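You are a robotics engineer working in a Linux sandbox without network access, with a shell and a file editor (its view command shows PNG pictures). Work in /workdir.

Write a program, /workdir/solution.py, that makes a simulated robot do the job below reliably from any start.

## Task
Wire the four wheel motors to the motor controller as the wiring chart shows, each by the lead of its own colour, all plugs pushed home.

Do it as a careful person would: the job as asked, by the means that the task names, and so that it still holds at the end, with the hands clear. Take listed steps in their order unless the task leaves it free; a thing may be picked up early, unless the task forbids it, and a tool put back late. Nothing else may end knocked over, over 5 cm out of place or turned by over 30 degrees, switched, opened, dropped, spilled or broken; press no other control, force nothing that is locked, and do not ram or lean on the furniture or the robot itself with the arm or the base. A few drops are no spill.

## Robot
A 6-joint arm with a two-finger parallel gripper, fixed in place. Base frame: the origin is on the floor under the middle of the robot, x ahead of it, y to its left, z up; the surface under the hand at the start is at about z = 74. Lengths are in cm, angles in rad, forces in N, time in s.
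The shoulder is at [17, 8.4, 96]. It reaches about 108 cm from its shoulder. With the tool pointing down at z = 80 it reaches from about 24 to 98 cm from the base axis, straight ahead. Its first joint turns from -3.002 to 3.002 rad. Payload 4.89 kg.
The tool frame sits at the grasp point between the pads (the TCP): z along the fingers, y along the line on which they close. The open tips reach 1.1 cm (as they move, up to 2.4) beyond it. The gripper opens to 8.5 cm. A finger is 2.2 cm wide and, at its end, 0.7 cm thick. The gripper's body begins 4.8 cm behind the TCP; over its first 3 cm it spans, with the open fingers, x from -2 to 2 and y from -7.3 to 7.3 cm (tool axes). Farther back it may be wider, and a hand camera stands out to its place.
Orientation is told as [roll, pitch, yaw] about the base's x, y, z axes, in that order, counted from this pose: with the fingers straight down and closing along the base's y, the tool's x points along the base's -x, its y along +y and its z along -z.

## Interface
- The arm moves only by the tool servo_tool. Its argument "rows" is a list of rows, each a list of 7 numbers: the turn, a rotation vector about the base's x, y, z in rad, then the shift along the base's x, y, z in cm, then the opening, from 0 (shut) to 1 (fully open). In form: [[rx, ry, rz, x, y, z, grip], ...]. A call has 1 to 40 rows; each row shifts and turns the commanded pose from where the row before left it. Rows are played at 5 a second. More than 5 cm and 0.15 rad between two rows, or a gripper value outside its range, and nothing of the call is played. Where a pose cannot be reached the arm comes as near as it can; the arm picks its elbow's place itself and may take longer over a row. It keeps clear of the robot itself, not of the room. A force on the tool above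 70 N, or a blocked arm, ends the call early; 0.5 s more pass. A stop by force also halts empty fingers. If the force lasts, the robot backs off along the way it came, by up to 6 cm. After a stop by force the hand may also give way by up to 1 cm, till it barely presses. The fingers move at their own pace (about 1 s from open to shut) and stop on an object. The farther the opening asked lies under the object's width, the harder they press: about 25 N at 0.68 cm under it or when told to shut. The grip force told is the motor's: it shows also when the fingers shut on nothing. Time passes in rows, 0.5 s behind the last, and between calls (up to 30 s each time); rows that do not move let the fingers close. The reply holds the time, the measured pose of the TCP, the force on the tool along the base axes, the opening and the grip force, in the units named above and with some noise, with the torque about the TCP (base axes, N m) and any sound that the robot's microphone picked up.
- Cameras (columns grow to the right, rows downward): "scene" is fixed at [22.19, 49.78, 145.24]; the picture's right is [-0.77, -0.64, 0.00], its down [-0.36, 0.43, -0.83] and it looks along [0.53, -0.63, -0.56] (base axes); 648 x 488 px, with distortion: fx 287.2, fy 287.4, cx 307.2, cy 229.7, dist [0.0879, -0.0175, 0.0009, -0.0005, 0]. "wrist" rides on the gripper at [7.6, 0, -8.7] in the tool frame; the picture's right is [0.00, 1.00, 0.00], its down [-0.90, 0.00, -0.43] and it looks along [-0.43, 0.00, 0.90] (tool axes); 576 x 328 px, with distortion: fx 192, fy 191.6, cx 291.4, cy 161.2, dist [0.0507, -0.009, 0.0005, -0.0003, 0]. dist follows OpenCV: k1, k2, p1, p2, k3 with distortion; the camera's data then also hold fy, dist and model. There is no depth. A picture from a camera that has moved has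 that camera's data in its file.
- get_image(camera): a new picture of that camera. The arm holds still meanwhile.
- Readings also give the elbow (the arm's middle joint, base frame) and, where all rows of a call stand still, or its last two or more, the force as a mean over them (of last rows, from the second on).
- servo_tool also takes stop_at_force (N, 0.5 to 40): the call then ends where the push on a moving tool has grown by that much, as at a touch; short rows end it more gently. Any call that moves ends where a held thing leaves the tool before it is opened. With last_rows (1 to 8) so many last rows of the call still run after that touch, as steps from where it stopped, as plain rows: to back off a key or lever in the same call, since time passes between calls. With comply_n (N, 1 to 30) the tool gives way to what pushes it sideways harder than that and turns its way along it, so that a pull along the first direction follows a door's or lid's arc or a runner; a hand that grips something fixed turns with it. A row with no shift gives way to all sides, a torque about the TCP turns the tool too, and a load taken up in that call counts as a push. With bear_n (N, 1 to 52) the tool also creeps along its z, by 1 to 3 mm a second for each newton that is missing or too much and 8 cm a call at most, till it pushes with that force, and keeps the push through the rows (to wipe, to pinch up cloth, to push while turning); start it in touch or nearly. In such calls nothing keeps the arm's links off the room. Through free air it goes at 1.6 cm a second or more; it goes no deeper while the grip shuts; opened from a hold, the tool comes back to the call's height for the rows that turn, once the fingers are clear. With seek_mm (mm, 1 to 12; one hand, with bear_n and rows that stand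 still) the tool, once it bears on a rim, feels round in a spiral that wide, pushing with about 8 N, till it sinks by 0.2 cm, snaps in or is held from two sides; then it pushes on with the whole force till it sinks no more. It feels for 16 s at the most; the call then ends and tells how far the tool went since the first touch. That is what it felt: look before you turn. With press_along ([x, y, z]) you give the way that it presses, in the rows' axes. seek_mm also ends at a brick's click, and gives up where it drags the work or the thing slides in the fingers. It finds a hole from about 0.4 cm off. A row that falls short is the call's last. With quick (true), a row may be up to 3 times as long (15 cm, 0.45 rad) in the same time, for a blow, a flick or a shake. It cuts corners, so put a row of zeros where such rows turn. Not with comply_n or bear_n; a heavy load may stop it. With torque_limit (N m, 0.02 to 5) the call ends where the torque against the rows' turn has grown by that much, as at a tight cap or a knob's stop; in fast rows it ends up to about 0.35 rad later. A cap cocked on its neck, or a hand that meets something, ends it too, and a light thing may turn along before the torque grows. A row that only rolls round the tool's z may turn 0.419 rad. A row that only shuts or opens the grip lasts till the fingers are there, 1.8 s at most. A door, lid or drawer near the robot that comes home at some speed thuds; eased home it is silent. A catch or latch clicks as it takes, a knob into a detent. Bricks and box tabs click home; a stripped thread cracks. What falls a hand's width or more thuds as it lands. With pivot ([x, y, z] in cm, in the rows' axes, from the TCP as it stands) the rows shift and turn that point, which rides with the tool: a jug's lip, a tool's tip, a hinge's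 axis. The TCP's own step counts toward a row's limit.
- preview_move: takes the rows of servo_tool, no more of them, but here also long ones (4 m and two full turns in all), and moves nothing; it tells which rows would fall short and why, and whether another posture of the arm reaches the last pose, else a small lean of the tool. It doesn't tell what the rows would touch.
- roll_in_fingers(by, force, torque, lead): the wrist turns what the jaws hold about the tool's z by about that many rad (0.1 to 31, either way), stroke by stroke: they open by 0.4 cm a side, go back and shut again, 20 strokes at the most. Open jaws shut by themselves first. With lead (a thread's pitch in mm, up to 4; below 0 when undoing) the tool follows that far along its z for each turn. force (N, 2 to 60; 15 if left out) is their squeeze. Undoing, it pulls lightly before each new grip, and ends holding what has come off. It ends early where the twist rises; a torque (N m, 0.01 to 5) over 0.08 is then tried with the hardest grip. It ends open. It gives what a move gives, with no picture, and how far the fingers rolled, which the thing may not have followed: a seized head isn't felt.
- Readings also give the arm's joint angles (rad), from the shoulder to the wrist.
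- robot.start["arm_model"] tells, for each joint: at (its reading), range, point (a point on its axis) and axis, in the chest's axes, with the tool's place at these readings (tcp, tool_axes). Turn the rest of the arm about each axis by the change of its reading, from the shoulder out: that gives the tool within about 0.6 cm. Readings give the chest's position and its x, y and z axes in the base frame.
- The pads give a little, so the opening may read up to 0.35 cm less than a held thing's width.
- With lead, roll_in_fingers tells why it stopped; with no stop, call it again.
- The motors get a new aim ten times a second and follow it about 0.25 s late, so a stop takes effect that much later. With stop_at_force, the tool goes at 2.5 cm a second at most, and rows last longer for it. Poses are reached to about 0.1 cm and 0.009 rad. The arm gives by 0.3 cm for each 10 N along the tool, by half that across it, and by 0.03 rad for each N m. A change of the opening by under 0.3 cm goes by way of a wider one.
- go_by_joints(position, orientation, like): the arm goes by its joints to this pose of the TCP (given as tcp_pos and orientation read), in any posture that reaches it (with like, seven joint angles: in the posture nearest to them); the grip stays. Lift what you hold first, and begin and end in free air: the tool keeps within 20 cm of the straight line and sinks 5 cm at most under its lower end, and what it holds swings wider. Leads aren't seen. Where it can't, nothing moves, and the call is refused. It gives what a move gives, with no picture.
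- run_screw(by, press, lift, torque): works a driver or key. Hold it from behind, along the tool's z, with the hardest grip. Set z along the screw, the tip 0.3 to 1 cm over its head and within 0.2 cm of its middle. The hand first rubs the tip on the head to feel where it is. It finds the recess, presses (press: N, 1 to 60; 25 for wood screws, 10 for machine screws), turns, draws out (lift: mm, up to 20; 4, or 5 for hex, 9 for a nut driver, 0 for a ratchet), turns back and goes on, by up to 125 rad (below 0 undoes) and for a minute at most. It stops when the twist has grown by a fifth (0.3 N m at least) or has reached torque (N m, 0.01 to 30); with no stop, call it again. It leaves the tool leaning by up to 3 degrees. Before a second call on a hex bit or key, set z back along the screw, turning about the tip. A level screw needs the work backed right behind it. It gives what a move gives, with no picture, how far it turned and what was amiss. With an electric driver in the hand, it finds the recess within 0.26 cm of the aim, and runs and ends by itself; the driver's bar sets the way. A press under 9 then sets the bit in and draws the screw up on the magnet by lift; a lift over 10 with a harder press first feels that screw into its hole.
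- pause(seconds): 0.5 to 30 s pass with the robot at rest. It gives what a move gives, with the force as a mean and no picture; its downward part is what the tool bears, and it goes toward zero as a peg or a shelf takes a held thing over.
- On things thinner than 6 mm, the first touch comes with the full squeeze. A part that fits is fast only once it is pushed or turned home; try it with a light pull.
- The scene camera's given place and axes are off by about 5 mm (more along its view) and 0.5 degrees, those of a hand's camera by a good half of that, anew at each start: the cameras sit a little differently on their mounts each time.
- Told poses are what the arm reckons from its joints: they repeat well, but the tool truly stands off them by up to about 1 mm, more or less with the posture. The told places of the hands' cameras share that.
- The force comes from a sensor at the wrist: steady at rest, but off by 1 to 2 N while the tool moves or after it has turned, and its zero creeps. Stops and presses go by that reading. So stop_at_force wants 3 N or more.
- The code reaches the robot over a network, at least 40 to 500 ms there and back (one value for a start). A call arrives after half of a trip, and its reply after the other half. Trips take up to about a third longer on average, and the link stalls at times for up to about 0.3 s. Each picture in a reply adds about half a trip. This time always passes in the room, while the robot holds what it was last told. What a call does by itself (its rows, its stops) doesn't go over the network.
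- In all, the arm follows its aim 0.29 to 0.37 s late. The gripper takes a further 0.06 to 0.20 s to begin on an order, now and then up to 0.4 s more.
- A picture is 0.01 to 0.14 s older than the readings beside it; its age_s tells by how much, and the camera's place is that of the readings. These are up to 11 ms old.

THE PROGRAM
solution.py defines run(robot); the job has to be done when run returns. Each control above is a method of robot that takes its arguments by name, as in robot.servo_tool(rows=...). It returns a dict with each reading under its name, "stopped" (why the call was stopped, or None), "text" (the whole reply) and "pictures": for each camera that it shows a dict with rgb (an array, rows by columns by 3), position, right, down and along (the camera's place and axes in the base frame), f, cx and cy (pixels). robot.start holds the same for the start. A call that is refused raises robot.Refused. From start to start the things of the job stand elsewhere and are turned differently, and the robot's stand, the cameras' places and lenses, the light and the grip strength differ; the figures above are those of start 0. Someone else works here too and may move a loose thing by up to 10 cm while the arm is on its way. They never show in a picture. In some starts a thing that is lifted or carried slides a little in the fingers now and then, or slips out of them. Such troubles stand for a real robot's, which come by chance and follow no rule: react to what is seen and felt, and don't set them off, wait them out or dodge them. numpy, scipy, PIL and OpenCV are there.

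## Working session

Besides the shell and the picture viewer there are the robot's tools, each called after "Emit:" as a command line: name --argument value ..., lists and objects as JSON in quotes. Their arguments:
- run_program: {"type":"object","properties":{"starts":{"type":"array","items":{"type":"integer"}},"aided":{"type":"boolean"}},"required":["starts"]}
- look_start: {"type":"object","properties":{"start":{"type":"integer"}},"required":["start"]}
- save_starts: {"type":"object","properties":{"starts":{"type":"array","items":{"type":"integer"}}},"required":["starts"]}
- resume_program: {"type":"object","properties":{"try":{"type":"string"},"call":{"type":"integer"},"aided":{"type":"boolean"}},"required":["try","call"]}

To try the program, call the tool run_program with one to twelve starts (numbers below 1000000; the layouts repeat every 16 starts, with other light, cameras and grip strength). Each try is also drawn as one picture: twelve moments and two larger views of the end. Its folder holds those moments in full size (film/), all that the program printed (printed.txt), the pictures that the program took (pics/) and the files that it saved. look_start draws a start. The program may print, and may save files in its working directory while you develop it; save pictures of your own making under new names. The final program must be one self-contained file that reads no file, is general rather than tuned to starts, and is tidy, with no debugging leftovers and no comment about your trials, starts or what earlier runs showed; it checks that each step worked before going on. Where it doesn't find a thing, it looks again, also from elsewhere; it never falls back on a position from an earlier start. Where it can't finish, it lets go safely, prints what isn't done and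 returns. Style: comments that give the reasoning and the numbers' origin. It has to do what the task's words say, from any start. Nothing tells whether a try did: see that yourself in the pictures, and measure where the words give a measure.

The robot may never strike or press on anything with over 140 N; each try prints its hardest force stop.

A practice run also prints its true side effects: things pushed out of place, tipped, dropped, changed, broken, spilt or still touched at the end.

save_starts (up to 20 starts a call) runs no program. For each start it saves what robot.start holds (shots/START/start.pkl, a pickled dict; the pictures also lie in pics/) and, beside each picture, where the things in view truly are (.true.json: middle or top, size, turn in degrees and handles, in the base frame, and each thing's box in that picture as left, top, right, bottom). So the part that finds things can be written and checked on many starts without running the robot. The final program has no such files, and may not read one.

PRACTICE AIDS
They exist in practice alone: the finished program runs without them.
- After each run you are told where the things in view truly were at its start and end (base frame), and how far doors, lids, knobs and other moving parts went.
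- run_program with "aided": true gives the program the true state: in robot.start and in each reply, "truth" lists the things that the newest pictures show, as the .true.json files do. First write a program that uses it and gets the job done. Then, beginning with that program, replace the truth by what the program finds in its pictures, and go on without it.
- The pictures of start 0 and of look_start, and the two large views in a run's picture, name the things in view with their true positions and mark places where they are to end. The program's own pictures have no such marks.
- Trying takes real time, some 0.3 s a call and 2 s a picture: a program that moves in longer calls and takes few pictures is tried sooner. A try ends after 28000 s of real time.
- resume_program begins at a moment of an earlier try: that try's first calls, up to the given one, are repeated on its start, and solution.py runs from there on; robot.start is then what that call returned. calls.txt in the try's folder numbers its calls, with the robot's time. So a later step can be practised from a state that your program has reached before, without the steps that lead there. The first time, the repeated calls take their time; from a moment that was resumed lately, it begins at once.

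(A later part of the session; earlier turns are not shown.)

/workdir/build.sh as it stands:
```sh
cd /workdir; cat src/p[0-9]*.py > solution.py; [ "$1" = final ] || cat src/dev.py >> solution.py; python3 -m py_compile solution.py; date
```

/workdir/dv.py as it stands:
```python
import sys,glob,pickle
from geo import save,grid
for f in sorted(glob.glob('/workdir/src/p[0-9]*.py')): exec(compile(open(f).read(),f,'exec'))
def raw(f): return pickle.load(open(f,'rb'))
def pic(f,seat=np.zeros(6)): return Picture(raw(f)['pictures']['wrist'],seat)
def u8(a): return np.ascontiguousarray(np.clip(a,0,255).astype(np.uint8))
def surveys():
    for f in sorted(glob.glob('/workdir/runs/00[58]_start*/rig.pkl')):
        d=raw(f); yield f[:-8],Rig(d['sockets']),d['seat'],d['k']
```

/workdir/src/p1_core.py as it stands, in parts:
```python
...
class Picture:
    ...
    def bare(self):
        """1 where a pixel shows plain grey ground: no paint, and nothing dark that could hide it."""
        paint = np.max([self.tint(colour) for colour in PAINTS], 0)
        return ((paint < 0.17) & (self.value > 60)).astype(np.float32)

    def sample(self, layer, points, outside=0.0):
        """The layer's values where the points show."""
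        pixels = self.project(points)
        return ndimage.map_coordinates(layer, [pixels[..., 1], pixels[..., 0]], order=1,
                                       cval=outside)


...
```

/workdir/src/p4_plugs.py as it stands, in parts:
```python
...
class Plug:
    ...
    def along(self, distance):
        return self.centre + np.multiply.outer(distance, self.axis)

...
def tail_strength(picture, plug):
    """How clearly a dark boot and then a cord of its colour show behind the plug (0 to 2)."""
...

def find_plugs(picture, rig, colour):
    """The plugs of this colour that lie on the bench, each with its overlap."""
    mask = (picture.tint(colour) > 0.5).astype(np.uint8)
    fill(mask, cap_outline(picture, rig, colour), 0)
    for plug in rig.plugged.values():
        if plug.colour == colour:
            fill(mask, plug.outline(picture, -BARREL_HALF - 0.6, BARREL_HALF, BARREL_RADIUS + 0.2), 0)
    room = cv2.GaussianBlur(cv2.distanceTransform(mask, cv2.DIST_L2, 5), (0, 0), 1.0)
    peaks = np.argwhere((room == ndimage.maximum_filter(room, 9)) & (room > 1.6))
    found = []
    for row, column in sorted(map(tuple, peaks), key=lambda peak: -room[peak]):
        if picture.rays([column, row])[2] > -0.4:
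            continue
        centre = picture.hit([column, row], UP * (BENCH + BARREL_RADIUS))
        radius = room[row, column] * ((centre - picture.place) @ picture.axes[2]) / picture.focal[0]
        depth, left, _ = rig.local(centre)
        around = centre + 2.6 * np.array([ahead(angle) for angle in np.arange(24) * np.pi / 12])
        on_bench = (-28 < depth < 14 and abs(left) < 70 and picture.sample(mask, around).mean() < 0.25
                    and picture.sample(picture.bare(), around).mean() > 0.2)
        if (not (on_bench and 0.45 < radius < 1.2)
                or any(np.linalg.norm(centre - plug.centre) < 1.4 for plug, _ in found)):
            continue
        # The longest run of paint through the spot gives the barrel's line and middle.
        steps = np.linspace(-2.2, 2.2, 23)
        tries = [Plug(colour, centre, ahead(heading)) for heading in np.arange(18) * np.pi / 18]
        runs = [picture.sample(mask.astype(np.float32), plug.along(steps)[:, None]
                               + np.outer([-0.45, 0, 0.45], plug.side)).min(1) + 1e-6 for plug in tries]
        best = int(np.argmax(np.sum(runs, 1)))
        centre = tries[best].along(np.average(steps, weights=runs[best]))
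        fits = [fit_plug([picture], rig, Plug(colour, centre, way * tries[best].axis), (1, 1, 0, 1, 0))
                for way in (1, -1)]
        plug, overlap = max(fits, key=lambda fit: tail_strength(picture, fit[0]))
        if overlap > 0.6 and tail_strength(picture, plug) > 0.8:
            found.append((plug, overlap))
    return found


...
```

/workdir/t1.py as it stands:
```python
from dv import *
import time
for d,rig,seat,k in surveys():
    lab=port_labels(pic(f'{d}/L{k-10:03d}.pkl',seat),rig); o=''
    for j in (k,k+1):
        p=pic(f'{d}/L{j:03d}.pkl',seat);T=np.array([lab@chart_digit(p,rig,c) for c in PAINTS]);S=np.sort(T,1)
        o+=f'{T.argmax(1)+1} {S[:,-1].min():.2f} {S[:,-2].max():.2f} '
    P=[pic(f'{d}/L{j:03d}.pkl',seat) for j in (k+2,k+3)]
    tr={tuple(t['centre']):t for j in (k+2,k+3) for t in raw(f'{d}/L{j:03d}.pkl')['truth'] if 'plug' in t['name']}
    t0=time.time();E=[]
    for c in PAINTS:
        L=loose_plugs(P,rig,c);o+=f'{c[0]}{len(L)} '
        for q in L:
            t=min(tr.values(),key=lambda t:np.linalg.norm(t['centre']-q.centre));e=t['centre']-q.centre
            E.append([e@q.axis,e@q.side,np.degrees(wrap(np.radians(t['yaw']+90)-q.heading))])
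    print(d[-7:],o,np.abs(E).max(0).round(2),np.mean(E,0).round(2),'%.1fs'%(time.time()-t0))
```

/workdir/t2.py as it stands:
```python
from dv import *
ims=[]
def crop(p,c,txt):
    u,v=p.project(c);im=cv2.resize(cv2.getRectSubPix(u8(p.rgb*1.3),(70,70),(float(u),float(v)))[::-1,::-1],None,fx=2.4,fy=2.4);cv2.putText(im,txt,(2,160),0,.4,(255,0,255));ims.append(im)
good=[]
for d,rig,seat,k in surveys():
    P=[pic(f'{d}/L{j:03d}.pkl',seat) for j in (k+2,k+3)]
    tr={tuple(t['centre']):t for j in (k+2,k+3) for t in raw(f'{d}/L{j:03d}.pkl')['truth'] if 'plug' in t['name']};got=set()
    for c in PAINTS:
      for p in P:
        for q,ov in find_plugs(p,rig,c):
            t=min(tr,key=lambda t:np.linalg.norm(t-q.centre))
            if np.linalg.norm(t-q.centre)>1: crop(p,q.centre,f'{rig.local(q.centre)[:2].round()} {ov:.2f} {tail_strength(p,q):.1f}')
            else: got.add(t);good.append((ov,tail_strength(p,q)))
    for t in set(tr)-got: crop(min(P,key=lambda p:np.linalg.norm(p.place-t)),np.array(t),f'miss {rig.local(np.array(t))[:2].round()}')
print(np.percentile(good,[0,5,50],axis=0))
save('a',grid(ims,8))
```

View /workdir/v/a.png

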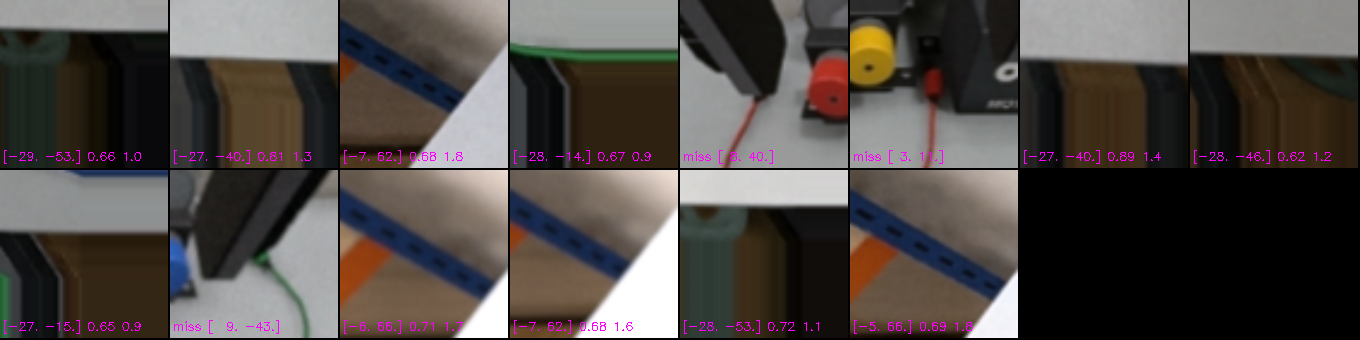

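```bash
cd /workdir && python3 - <<'EOF'
s=open('src/p4_plugs.py').read()
a=s.index("        around = centre + 2.6");b=s.index("                or any(np.linalg.norm(centre")
s=s[:a]+"        if (not (0.45 < radius < 1.2 and -28 < depth < 16 and abs(left) < 70)\n"+s[b:]
s=s.replace("if overlap > 0.6 and tail_strength(picture, plug) > 0.8:","if overlap > 0.6 and tail_strength(picture, plug) > 0.8 and lies_alone(picture, plug, mask):")
s=s.replace('''def find_plugs''','''def lies_alone(picture, plug, mask):
    """Whether the paint ends with the barrel and bench shows beside the cord: no beam, no cloth."""
    across = np.outer(np.linspace(-0.8, 0.8, 9), plug.side)
    beyond = [picture.sample(mask.astype(np.float32), plug.along(way * np.linspace(2.6, 4, 5))[:, None]
                             + across, 0.7).mean() for way in (1, -1)]
    beside = [picture.sample(picture.bare(), plug.along(-np.linspace(2, 6, 9))[:, None]
                             + way * 1.4 * plug.side + across).mean() for way in (1, -1)]
    return max(beyond) < 0.55 and min(beside) > 0.12


def find_plugs''')
open('src/p4_plugs.py','w').write(s)
EOF
python3 t2.py; python3 t1.py | cut -c1-8,48-; sh build.sh
```

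```text
[[0.64  1.106]
 [0.769 1.555]
 [0.86  1.758]]
_start0  r2 y2 g2 b2  [0.29 0.27 3.92] [0.14 0.09 0.2 ] 0.6s
_start8  r2 y2 g2 b2  [0.04 0.08 3.37] [-0.   -0.01 -1.13] 0.9s
_start1  r2 y2 g2 b2  [0.28 0.22 3.04] [ 0.09 -0.05  0.21] 1.5s
start10  r1 y2 g2 b2  [0.37 0.24 5.54] [0.18 0.   0.11] 0.7s
start11  r2 y2 g2 b2  [0.34 0.26 3.18] [ 0.24 -0.01 -1.1 ] 0.9s
start12  r2 y2 g2 b2  [0.07 0.08 2.42] [0.03 0.04 0.16] 1.4s
start14  r2 y2 g2 b2  [0.24 0.26 5.76] [ 0.2   0.03 -1.07] 0.7s
_start2  r2 y2 g1 b2  [0.19 0.1  7.28] [ 0.05 -0.    0.66] 1.4s
_start3  r2 y2 g2 b2  [0.2  0.15 2.35] [0.1  0.05 0.55] 0.8s
_start6  r2 y2 g2 b2  [0.08 0.09 2.87] [ 0.01 -0.03 -0.29] 1.0s
_start9  r2 y2 g2 b2  [0.26 0.12 6.73] [0.02 0.05 1.21] 0.6s
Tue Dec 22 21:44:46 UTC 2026
```

Emit:
run_program --starts '[0,1,12]' --aided true

```text
start 0: the program ran to its end; ended at 575 s after 342 calls; force stops 0; side effects: none; picture: runs/009_start0/film.png
truly, at the start (base frame, cm): red motor lead middle [58.7, -16.9, 74.3]; red plug middle [76.3, -10.9, 74.8], turned -122.0 degrees; red plug middle [60.8, -35.5, 74.7], turned -122.0 degrees; yellow motor lead middle [72.0, -13.0, 74.3]; yellow plug middle [84.2, -16.4, 74.7], turned -154.0 degrees; yellow plug middle [67.0, -24.7, 74.7], turned -154.0 degrees; green motor lead middle [26.5, -65.0, 74.4]; green plug middle [33.0, -75.6, 74.7], turned -98.0 degrees; green plug middle [36.4, -57.0, 74.8], turned -98.0 degrees; blue motor lead middle [28.1, -64.2, 74.3]; blue plug middle [30.7, -83.1, 74.7], turned -127.0 degrees; blue plug middle [45.2, -58.0, 74.7], turned -120.0 degrees
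truly, at the end (base frame, cm): red motor lead middle [58.1, -33.6, 76.9]; red plug middle [78.3, -26.1, 80.1], turned -133.0 degrees; red plug middle [54.9, -49.6, 79.5], turned -135.0 degrees; yellow motor lead middle [60.4, -34.8, 78.7]; yellow plug middle [69.2, -35.2, 80.1], turned -135.0 degrees; yellow plug middle [61.3, -43.2, 79.5], turned 45.0 degrees; green motor lead middle [44.9, -48.0, 78.7]; green plug middle [43.7, -60.6, 80.1], turned -136.0 degrees; green plug middle [58.0, -46.4, 79.6], turned -135.0 degrees; blue motor lead middle [35.1, -55.2, 78.1]; blue plug middle [34.4, -69.8, 80.1], turned -136.0 degrees; blue plug middle [51.7, -52.7, 79.5], turned -135.0 degrees
All eight plugs are home.
cpu 17 pics 77 press_home+@29 press_home+@59

start 1: the program ran to its end; ended at 625 s after 367 calls; force stops 0; side effects: none; picture: runs/009_start1/film.png
truly, at the start (base frame, cm): red motor lead middle [55.9, -16.7, 74.3]; red plug middle [73.7, -11.5, 74.7], turned -125.0 degrees; red plug middle [57.2, -35.3, 74.7], turned -125.0 degrees; yellow motor lead middle [77.4, -13.4, 74.3]; yellow plug middle [89.7, -14.7, 74.7], turned -146.0 degrees; yellow plug middle [73.9, -25.4, 74.7], turned -146.0 degrees; green motor lead middle [24.5, -48.5, 74.3]; green plug middle [24.5, -61.1, 74.7], turned -131.0 degrees; green plug middle [37.0, -46.8, 74.7], turned -131.0 degrees; blue motor lead middle [21.9, -47.7, 74.3]; blue plug middle [22.8, -66.2, 74.7], turned -126.0 degrees; blue plug middle [39.8, -42.7, 74.7], turned -126.0 degrees
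truly, at the end (base frame, cm): red motor lead middle [59.5, -23.7, 76.4]; red plug middle [78.4, -19.0, 80.1], turned -135.0 degrees; red plug middle [54.8, -42.5, 79.6], turned -134.0 degrees; yellow motor lead middle [59.1, -25.7, 78.5]; yellow plug middle [69.2, -28.2, 80.1], turned -134.0 degrees; yellow plug middle [61.2, -36.1, 79.6], turned -135.0 degrees; green motor lead middle [45.1, -41.2, 78.4]; green plug middle [43.7, -53.6, 80.1], turned -135.0 degrees; green plug middle [58.1, -39.3, 79.5], turned -135.0 degrees; blue motor lead middle [34.8, -45.8, 76.5]; blue plug middle [34.5, -62.8, 80.1], turned -135.0 degrees; blue plug middle [51.6, -45.6, 79.5], turned -135.0 degrees
All eight plugs are home.
cpu 22 pics 83 press_home+@37 press_home+@46 draw_clear+@52

start 12: the program ran to its end; ended at 730 s after 395 calls; force stops 0; side effects: none; picture: runs/009_start12/film.png
truly, at the start (base frame, cm): red motor lead middle [48.3, -19.4, 74.3]; red plug middle [66.7, -17.1, 74.7], turned -134.0 degrees; red plug middle [46.5, -38.0, 74.7], turned -134.0 degrees; yellow motor lead middle [59.9, -11.9, 74.4]; yellow plug middle [71.9, -13.8, 74.7], turned -150.0 degrees; yellow plug middle [57.3, -24.1, 74.7], turned -144.0 degrees; green motor lead middle [16.0, -40.1, 74.3]; green plug middle [20.5, -51.2, 74.7], turned -108.0 degrees; green plug middle [27.3, -35.1, 74.7], turned -114.0 degrees; blue motor lead middle [16.7, -45.3, 74.2]; blue plug middle [8.0, -61.1, 74.7], turned -154.0 degrees; blue plug middle [34.7, -50.7, 74.7], turned -158.0 degrees
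truly, at the end (base frame, cm): red motor lead middle [47.3, -28.8, 77.5]; red plug middle [67.6, -22.5, 80.0], turned -132.0 degrees; red plug middle [44.3, -46.0, 79.5], turned -135.0 degrees; yellow motor lead middle [48.3, -29.4, 77.6]; yellow plug middle [58.5, -31.7, 80.1], turned -134.0 degrees; yellow plug middle [50.6, -39.6, 79.6], turned -135.0 degrees; green motor lead middle [34.5, -44.3, 78.9]; green plug middle [32.9, -57.0, 80.1], turned -135.0 degrees; green plug middle [47.4, -42.8, 79.6], turned -135.0 degrees; blue motor lead middle [24.2, -49.4, 76.6]; blue plug middle [23.9, -66.4, 80.1], turned -135.0 degrees; blue plug middle [41.1, -49.2, 79.6], turned -135.0 degrees
All eight plugs are home.
cpu 22 pics 87 press_home+@23 press_home+@32 press_home+@48 press_home+@71 draw_clear@77 carry@77 wire@77
```

```bash
cd /workdir && ls runs | tail -8 && wc -l src/*.py && cat src/p1_core.py src/p2_rig.py
```

```text
008_start14
008_start2
008_start3
008_start6
008_start9
009_start0
009_start1
009_start12
   47 src/dev.py
   21 src/dev_survey.py
  262 src/p1_core.py
  200 src/p2_rig.py
   61 src/p3_chart.py
  201 src/p4_plugs.py
  391 src/p5_job.py
 1183 total
"""Wire four wheel motors to the motor controller as the wiring chart shows.

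The motors and the controller stand in one row (the "rig"), all eight sockets level and facing
the robot. With the wrist camera alone the program
  1. finds the rig, measures the sockets and, from the same pictures, the camera's own seat,
  2. reads the chart by matching its digits with those printed over the ports,
  3. takes plug after plug from above, pushes it home and checks it by feel and by eye,
  4. looks over all eight sockets once more and leaves the hand high above the bench.
Lengths are in cm, angles in rad, forces in N; places are in the base frame unless said otherwise.
"""
import functools
import itertools

import cv2
import numpy as np
from scipy import ndimage
from scipy.optimize import least_squares
from scipy.spatial.transform import Rotation

UP = np.array([0.0, 0.0, 1.0])

# From the robot's description.
BENCH = 74.0
FULL_OPENING = 8.5
TOOL_DOWN = np.diag([-1.0, 1.0, -1.0])
CAMERA_IN_TOOL = np.array([7.6, 0.0, -8.7])
TIP_REACH = 2.4             # finger tips beyond the TCP when nearly shut
FINGER_HALF_WIDTH = 1.1
FINGER_THICKNESS = 0.7

# Sizes of the parts, measured in close pictures.
BARREL_RADIUS = 0.75        # a plug is a black boot, a coloured barrel and a metal pin
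BARREL_HALF = 1.4
PIN_LENGTH = 0.95
BOOT_LENGTH = 1.05
CORD_RADIUS = 0.2
CAP_RADIUS = 2.0            # a motor's coloured end cap, with the socket in its middle
CAP_HEIGHT = 6.0            # socket heights over the bench
PORT_HEIGHT = 5.5
PORT_PITCH = 4.5

# Hue (degrees), the hue's tolerance and the saturation of each paint, after white balance.
PAINTS = {"red": (5, 20, 0.68), "yellow": (46, 18, 0.75),
          "green": (135, 35, 0.52), "blue": (218, 30, 0.68)}


class GiveUp(Exception):
    """The job cannot go on."""


# ---------------------------------------------------------------- geometry

def unit(vector):
    return vector / np.linalg.norm(vector, axis=-1, keepdims=True)


def ahead(heading):
    return np.array([np.cos(heading), np.sin(heading), 0.0])


def leftward(heading):
    return np.array([-np.sin(heading), np.cos(heading), 0.0])


def heading_of(vector):
    return float(np.arctan2(vector[1], vector[0]))


def wrap(angle):
    return (angle + np.pi) % (2 * np.pi) - np.pi


def at_height(point, height):
    """The point straight over or under `point`, so high over the bench."""
    return np.array([point[0], point[1], BENCH + height])


def tool_axes(heading, lean):
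    """Fingers down, their tips leaning toward `heading`; the camera then rides behind them."""
    return Rotation.from_euler("yz", [-lean, heading]).as_matrix() @ TOOL_DOWN


def plane_grid(origin, right, down, half_width, half_height, pitch):
    """Points of a flat patch, laid out like the pixels of a picture."""
    across = np.arange(-round(half_width / pitch), round(half_width / pitch) + 1) * pitch
    along = np.arange(-round(half_height / pitch), round(half_height / pitch) + 1) * pitch
    return origin + across[None, :, None] * right + along[:, None, None] * down


# ---------------------------------------------------------------- pictures

class Picture:
    """A white-balanced wrist picture and the camera that took it."""

    def __init__(self, data, seat):
        rgb = np.asarray(data["rgb"], np.float32)
        # Bench, wall and floor are grey, so their mean colour is the light's cast.
        grey = (rgb.min(2) > 0.7 * rgb.max(2)) & (rgb.max(2) > 60) & (rgb.max(2) < 250)
        cast = np.median(rgb[grey], axis=0) if grey.sum() > 500 else np.ones(3)
        self.rgb = rgb * (cast.mean() / cast).astype(np.float32)
        self.value = self.rgb.max(2)
        self.white = self.rgb.min(2)
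        self.hue = cv2.cvtColor(self.rgb, cv2.COLOR_RGB2HSV)[..., 0]
        self.focal = np.array([data["f"], data.get("fy", data["f"])], float)
        self.centre = np.array([data["cx"], data["cy"]], float)
        self.dist = np.array(data.get("dist", np.zeros(5)), float)
        self.told_place = np.array(data["position"], float)
        self.told_axes = Rotation.from_matrix(
            np.array([data["right"], data["down"], data["along"]], float)).as_matrix()
        self.tint, self.bare = functools.cache(self.tint), functools.cache(self.bare)
        self.reseat(seat)

    def reseat(self, seat):
        """Apply the mounting error: a shift and a rotation vector in the camera's own axes."""
        self.place = self.told_place + seat[:3] @ self.told_axes
        self.axes = Rotation.from_rotvec(seat[3:]).as_matrix() @ self.told_axes

    def project(self, points):
        """Pixels of points; those behind or far beside the camera fall outside the picture."""
        local = (points - self.place) @ self.axes.T
        depth = np.maximum(local[..., 2], 1e-3)
        x, y = np.clip(local[..., 0] / depth, -1.8, 1.8), np.clip(local[..., 1] / depth, -1.2, 1.2)
        k1, k2, p1, p2, k3 = self.dist
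        r2 = x * x + y * y
        gain = 1 + r2 * (k1 + r2 * (k2 + r2 * k3))
        bent = np.stack([x * gain + 2 * p1 * x * y + p2 * (r2 + 2 * x * x),
                         y * gain + p1 * (r2 + 2 * y * y) + 2 * p2 * x * y], -1)
        return bent * self.focal + self.centre

    def rays(self, pixels):
        pixels = np.asarray(pixels, float)
        flat = ((pixels - self.centre) / self.focal).reshape(-1, 1, 2)
        flat = cv2.undistortPoints(flat, np.eye(3), self.dist).reshape(-1, 2)
        return unit(np.c_[flat, np.ones(len(flat))] @ self.axes).reshape(*pixels.shape[:-1], 3)

    def hit(self, pixels, point, normal=UP):
        """Where the pixels' rays meet the plane through `point`."""
        rays = self.rays(pixels)
        return self.place + rays * (((point - self.place) @ normal) / (rays @ normal))[..., None]

    def chroma(self, colour):
        """How much of this paint each pixel holds, in grey levels."""
        hue, tolerance, _ = PAINTS[colour]
        off = np.abs((self.hue - hue + 180) % 360 - 180)
        return (self.value - self.white) * np.clip(3 - 2.5 * off / tolerance, 0, 1)

    def tint(self, colour):
        """About 1 on this paint, lit or shaded, and 0 off it; 8 grey levels damp dark noise."""
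        return self.chroma(colour) / (self.value + 8) / PAINTS[colour][2]

    def bare(self):
        """1 where a pixel shows plain grey ground: no paint, and nothing dark that could hide it."""
        paint = np.max([self.tint(colour) for colour in PAINTS], 0)
        return ((paint < 0.17) & (self.value > 60)).astype(np.float32)

    def sample(self, layer, points, outside=0.0):
        """The layer's values where the points show."""
        pixels = self.project(points)
        return ndimage.map_coordinates(layer, [pixels[..., 1], pixels[..., 0]], order=1,
                                       cval=outside)


# ---------------------------------------------------------------- the arm

def tool_heading(axes):
    return heading_of(np.cross(axes[:, 1], UP))


def steps_between(start, end, step, turn):
    """Rows of (turn, shift), at most so long, from one pose (place, axes) to another."""
    # The last joint is at mid-range when the hand heads away from the base (less 0.3 rad for the
    # wrist's side offset), so the hand swings by the side that does not cross the opposite heading.
    outward = heading_of(start[0] + end[0]) - 0.3
    swing = wrap(tool_heading(end[1]) - outward) - wrap(tool_heading(start[1]) - outward)
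    tilt = (Rotation.from_rotvec(-swing * UP) * Rotation.from_matrix(end[1] @ start[1].T)).as_rotvec()
    shift = end[0] - start[0]
    count = int(np.ceil(max(np.linalg.norm(shift) / step,
                            np.hypot(swing, np.linalg.norm(tilt)) / turn, 1)))
    turns = [Rotation.from_rotvec(swing * UP * k / count) * Rotation.from_rotvec(tilt * k / count)
             for k in range(count + 1)]
    return [np.r_[(after * before.inv()).as_rotvec(), shift / count]
            for before, after in zip(turns, turns[1:])]


def viewing_pose(target, heading, dip, distance, lean):
    """The pose from which the camera sees `target` along `heading` and `dip` under the level."""
    axes = tool_axes(heading, lean)
    camera = target - distance * (np.cos(dip) * ahead(heading) - np.sin(dip) * UP)
    return camera - axes @ CAMERA_IN_TOOL, axes


class Hand:
    """Moves the tool to absolute poses and takes wrist pictures."""

    def __init__(self, robot):
        self.robot = robot
        self.reading = robot.start
        self.opening = min(FULL_OPENING, self.reading["opening"])
        self.seat = np.zeros(6)     # the camera's mounting error, see Picture.reseat
        self.heard = ""
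        self.place, self.axes = self.measured()

    def measured(self):
        axes = Rotation.from_euler("xyz", self.reading["orientation"]).as_matrix() @ TOOL_DOWN
        return np.array(self.reading["tcp_pos"], float), axes

    def force(self):
        return np.array(self.reading.get("mean force", self.reading["contact_force"]), float)

    def rows(self, steps):
        grip = float(np.clip(self.opening / FULL_OPENING, 0, 1))
        return [[*map(float, step), grip] for step in steps]

    def can_reach(self, *poses):
        """Whether the arm can go through these poses, one after the other."""
        way = [(self.place, self.axes), *poses]
        steps = [step for leg in zip(way, way[1:]) for step in steps_between(*leg, 50, 1.0)]
        return "would fall short" not in self.robot.preview_move(rows=self.rows(steps))["text"]

    def play(self, steps, **options):
        """Play rows of (turn, shift); False if they were stopped or fell short."""
        rows = self.rows(steps)
        for first in range(0, len(rows), 40):
            self.reading = self.robot.servo_tool(rows=rows[first:first + 40], **options)
            self.heard += str(self.reading.get("heard", ""))
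            if self.reading["stopped"] or "out of reach" in self.reading["text"]:
                return False
        return True

    def move(self, place, axes=None, step=4.0, rest=0, **options):
        """Go straight to a pose, `step` cm a row, and stand for `rest` rows; False if stopped."""
        axes = self.axes if axes is None else axes
        steps = steps_between((self.place, self.axes), (place, axes), step, 0.12)
        through = self.play(steps + [np.zeros(6)] * rest, **options)
        # Rows add to the commanded pose. That is the aim, unless the arm stands farther off than
        # its stated 0.1 cm and 0.009 rad; the measured pose is then the better guess.
        self.place, self.axes = self.measured()
        if through and np.linalg.norm(self.place - place) < 0.15:
            self.place = np.array(place, float)
        if through and Rotation.from_matrix(axes @ self.axes.T).magnitude() < 0.012:
            self.axes = axes
        return through

    def grip(self, opening):
        """Set the opening (0: squeeze) and wait for the fingers; gives the opening reached."""
        self.opening = opening
        self.play([np.zeros(6)] * 3)
        return self.reading["opening"]

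    def press(self, direction, force, **options):
        """Creep along `direction` until the tool pushes with this force."""
        self.play([np.zeros(6)] * 6, bear_n=force, press_along=list(map(float, direction)), **options)
        self.place, self.axes = self.measured()

    def look(self):
        return Picture(self.robot.get_image(camera="wrist")["pictures"]["wrist"], self.seat)

    def look_from(self, place, axes):
        """A picture from this pose, or from as near to it as the arm comes."""
        self.move(place, axes, rest=2)
        return self.look()


# ---------------------------------------------------------------- the rig

class Rig:
    """The row of sockets: motors under their colour, ports under 0 to 3 from the left."""

    def __init__(self, sockets):
        self.sockets = sockets
        self.plugged = {}       # socket -> the plug that sits in it
        points = np.array(list(sockets.values()))
        middle = points.mean(0)
        normal = np.linalg.svd((points - middle)[:, :2])[2][1]
        self.heading = heading_of(normal * np.sign(normal @ middle[:2]))
        self.inward, self.left = ahead(self.heading), leftward(self.heading)
        ports = [place for name, place in sockets.items() if name not in PAINTS]
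        self.origin = at_height(np.mean(ports, 0) if ports else middle, 0)

    def local(self, points):
        """Depth behind the sockets' faces, way to the left and height over the bench."""
        return (points - self.origin) @ np.array([self.inward, self.left, UP]).T

    def point(self, depth, left, height):
        return self.origin + depth * self.inward + left * self.left + height * UP

    def clearance(self, points):
        """The least distance of the points from the rig, the chart and the plugs in their sockets."""
        # Boxes as (depth from, depth to, middle to the left, half width, top), by triangulation.
        boxes = [(0, 13, 0, 10, 9.1), (3, 13, 0, 8, 10.6),      # controller and its fins
                 (10, 30, 0, 22, 42), (17, 40, 0, 200, 200)]    # chart and wall
        for name, place in self.sockets.items():
            depth, left, height = self.local(place)
            if name in PAINTS:                                  # cap, bracket, foot and wheel
                boxes += [(depth, depth + 5, left, CAP_RADIUS, height + CAP_RADIUS),
                          (depth + 3.8, depth + 9, left, 2.7, 8.7), (depth + 3.3, depth + 8, left, 5.1, 0.7),
                          (depth + 9, depth + 17, left, 5.9, 12)]
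            if name in self.plugged:
                boxes.append((depth - 4, depth, left, BARREL_RADIUS, height + BARREL_RADIUS))
        near, far, left, half, top = np.array(boxes).T
        local = self.local(points)[:, None]
        beyond = np.maximum(np.c_[near, left - half, 0 * top] - local, local - np.c_[far, left + half, top])
        return np.linalg.norm(np.maximum(beyond, 0), axis=2).min()


def cap_candidates(picture, colour):
    """Places of round patches of this paint that have a cap's size if at a cap's height."""
    mask = (picture.tint(colour) > 0.55).astype(np.uint8)
    mask = cv2.morphologyEx(mask, cv2.MORPH_CLOSE, np.ones((5, 5), np.uint8))   # fills the socket
    room = cv2.GaussianBlur(cv2.distanceTransform(mask, cv2.DIST_L2, 5), (0, 0), 1.0)
    circle = np.array([ahead(angle)[:2] for angle in np.linspace(0, 2 * np.pi, 36)])
    found = []
    for row, column in np.argwhere((room == ndimage.maximum_filter(room, 15)) & (room > 3)):
        around = ndimage.map_coordinates(mask, ([row, column] + 2.3 * room[row, column] * circle).T, order=0)
        if around.mean() < 0.2 and picture.rays([column, row])[2] < -0.25:
            place = picture.hit([column, row], UP * (BENCH + CAP_HEIGHT))
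            radius = room[row, column] * ((place - picture.place) @ picture.axes[2]) / picture.focal[0]
            if 0.7 < radius / CAP_RADIUS < 1.35:
                found.append(place)
    return found


def find_caps(hand):
    """Rough places of the four motor caps, from pictures taken along an arc round the base."""
    aim = heading_of(hand.place)
    bearings = list(aim + 0.25 * np.arange(-5, 6))
    seen = {colour: [] for colour in PAINTS}
    caps = {colour: [] for colour in PAINTS}
    while bearings:
        bearing = min(bearings, key=lambda bearing: abs(bearing - aim))
        bearings.remove(bearing)
        # As near to the base and as high as the hand starts, it is in free air.
        pose = at_height(50 * ahead(bearing), 31), tool_axes(bearing, 0.45)
        if not hand.can_reach(pose):
            continue
        picture = hand.look_from(*pose)
        for colour in PAINTS:
            # Only a patch that truly is at a cap's height stays put from one view to another.
            fresh = cap_candidates(picture, colour)
            caps[colour] += [(new + old) / 2 for new in fresh for old in seen[colour]
                             if np.linalg.norm(new - old) < 1.8]
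            seen[colour] += fresh
        rows = [np.array(row) for row in itertools.product(*(places[-6:] for places in caps.values()))]
        crooked = [np.linalg.svd(row - row.mean(0))[1][1] for row in rows]
        if rows and min(crooked) < 2.5:
            return dict(zip(PAINTS, rows[int(np.argmin(crooked))]))
        hints = [heading_of(np.median(places, 0)) for places in seen.values() if places]
        aim = np.mean(hints) if hints else aim
    raise GiveUp("the four motors were not found")


def socket_match(picture, rig, name, near, half_width, half_height):
    """How well each point of the rig's face round `near` looks like an empty socket."""
    pitch, half = 0.04, 1.08
    radius = np.linalg.norm(plane_grid(0, np.eye(3)[0], np.eye(3)[1], half, half, pitch), axis=2)
    if name in PAINTS:      # a hole with a metal rim, 0.8 cm across, in the paint
        layer, pattern = picture.chroma(name), radius > 0.4
    else:                   # a white ring, 0.7 to 1.8 cm across, on black
        layer, pattern = picture.white, (radius > 0.35) & (radius < 0.9)
    blur = 0.8 * np.linalg.norm(near - picture.place) / picture.focal[0] / pitch
    pattern = cv2.GaussianBlur(pattern.astype(np.float32), (0, 0), blur)
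    grid = plane_grid(near, -rig.left, -UP, half_width + half, half_height + half, pitch)
    # A trace of ripple keeps blank areas from matching by rounding errors.
    face = picture.sample(layer, grid) + 2 * (np.indices(grid.shape[:2]).sum(0) % 2)
    match = cv2.matchTemplate(face.astype(np.float32), pattern, cv2.TM_CCOEFF_NORMED)
    rim = len(pattern) // 2
    return match, grid[rim:-rim, rim:-rim]


def find_socket(picture, rig, name, reach):
    """Where on the rig's face the empty socket shows, within `reach` of its place; or None."""
    match, grid = socket_match(picture, rig, name, rig.sockets[name], reach, reach)
    row, column = np.unravel_index(match.argmax(), match.shape)
    if match.max() < 0.8 or not (1 < row < len(match) - 2 and 1 < column < len(match) - 2):
        return None
    weight = np.maximum(match - (match.max() - 0.03), 0)
    return np.tensordot(weight, grid, 2) / weight.sum()


def find_ports(picture, rig):
    """Four evenly spaced rings on the rig's face, from left to right; or None."""
    match, grid = socket_match(picture, rig, 0, rig.point(0, 0, PORT_HEIGHT), 20, 2.5)
    peaks = np.argwhere((match == ndimage.maximum_filter(match, 41)) & (match > 0.65))
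    peaks = sorted(map(tuple, peaks), key=lambda peak: -match[peak])[:7]
    for four in itertools.combinations(peaks, 4):
        rings = np.array([grid[peak] for peak in sorted(four, key=lambda peak: peak[1])])
        if np.abs(np.diff(rings, axis=0) + PORT_PITCH * rig.left).max() < 0.6:
            return dict(enumerate(rings))
    return None


def adjust(hand, rig, sightings):
    """Fit the sockets' places and the camera's seat to all sightings (bundle adjustment)."""
    names = list(rig.sockets)
    before = np.array([rig.sockets[name] for name in names])
    heights = BENCH + np.array([CAP_HEIGHT if name in PAINTS else PORT_HEIGHT for name in names])

    def misfit(guess):
        seat, places = guess[:6], guess[6:].reshape(-1, 3)
        # The seat is said to be off by some 0.3 cm and 0.3 degrees; a sighting is good to 0.3 px.
        terms = [seat[:3] / 0.3, seat[3:] / 0.006, (places - before).ravel() / 3,
                 (places[:, 2] - heights) / 0.3]
        for picture, pixels in sightings:
            picture.reseat(seat)
            shown = picture.project(places[[names.index(name) for name in pixels]])
            terms.append((shown - np.array(list(pixels.values()))).ravel() / 0.3)
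        return np.concatenate(terms)

    best = least_squares(misfit, np.r_[hand.seat, before.ravel()], loss="soft_l1", f_scale=2,
                         x_scale="jac", max_nfev=40).x
    hand.seat = best[:6]
    for picture, _ in sightings:
        picture.reseat(hand.seat)
    return Rig(dict(zip(names, best[6:].reshape(-1, 3))))


def survey(hand):
    """Measure all sockets and the camera's seat; gives the rig."""
    rig = Rig(find_caps(hand))
    # The middle of a cap's patch lies about 1 cm behind its face.
    rig = Rig({colour: place - rig.inward for colour, place in rig.sockets.items()})
    for turn, distance in ((0, 24), (0.3, 22), (-0.3, 22), (0, 32)):
        front = hand.look_from(*viewing_pose(rig.point(0, 0, PORT_HEIGHT), rig.heading + turn,
                                             0.6, distance, 0.7))
        ports = find_ports(front, rig)
        if ports:
            break
    else:
        raise GiveUp("the controller's ports were not found")
    rig = Rig({**rig.sockets, **ports})
    sightings = []

    def sight(picture):
        places = {name: find_socket(picture, rig, name, 1.8) for name, place in rig.sockets.items()
                  if np.linalg.norm(place - picture.place) < 32}
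        pixels = {name: picture.project(place) for name, place in places.items() if place is not None}
        if pixels:
            sightings.append((picture, pixels))

    def scarce():
        return [name for name in rig.sockets if sum(name in pixels for _, pixels in sightings) < 3]

    # A shift of the camera on its mount shows only between views that are turned well apart,
    # so the pairs of motors and the controller are each seen from both sides, steep and flat.
    sight(front)
    motors = sorted((rig.sockets[colour] for colour in PAINTS), key=lambda place: place @ rig.left)
    right, left = np.mean(motors[:2], 0), np.mean(motors[2:], 0)
    middle = rig.point(0, 0, PORT_HEIGHT)
    for target, turn, dip, lean in ((left, -0.5, 0.6, 0.7), (left, 0, 0.95, 0.2), (left, 0.5, 0.6, 0.7),
                                    (middle, -0.7, 0.75, 0.5), (middle, 0, 0.95, 0.15),
                                    (middle, 0.7, 0.75, 0.5),
                                    (right, -0.5, 0.6, 0.7), (right, 0, 0.95, 0.2), (right, 0.5, 0.6, 0.7)):
        sight(hand.look_from(*viewing_pose(target, rig.heading + turn, dip, 21, lean)))
    rig = adjust(hand, rig, sightings)
    for turn in (0, 0.35, -0.35):
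        for name in scarce():
            sight(hand.look_from(*viewing_pose(rig.sockets[name], rig.heading + turn, 0.6, 19, 0.65)))
            rig = adjust(hand, rig, sightings)
    if scarce():
        raise GiveUp(f"these sockets could not be measured: {scarce()}")
    return rig
```

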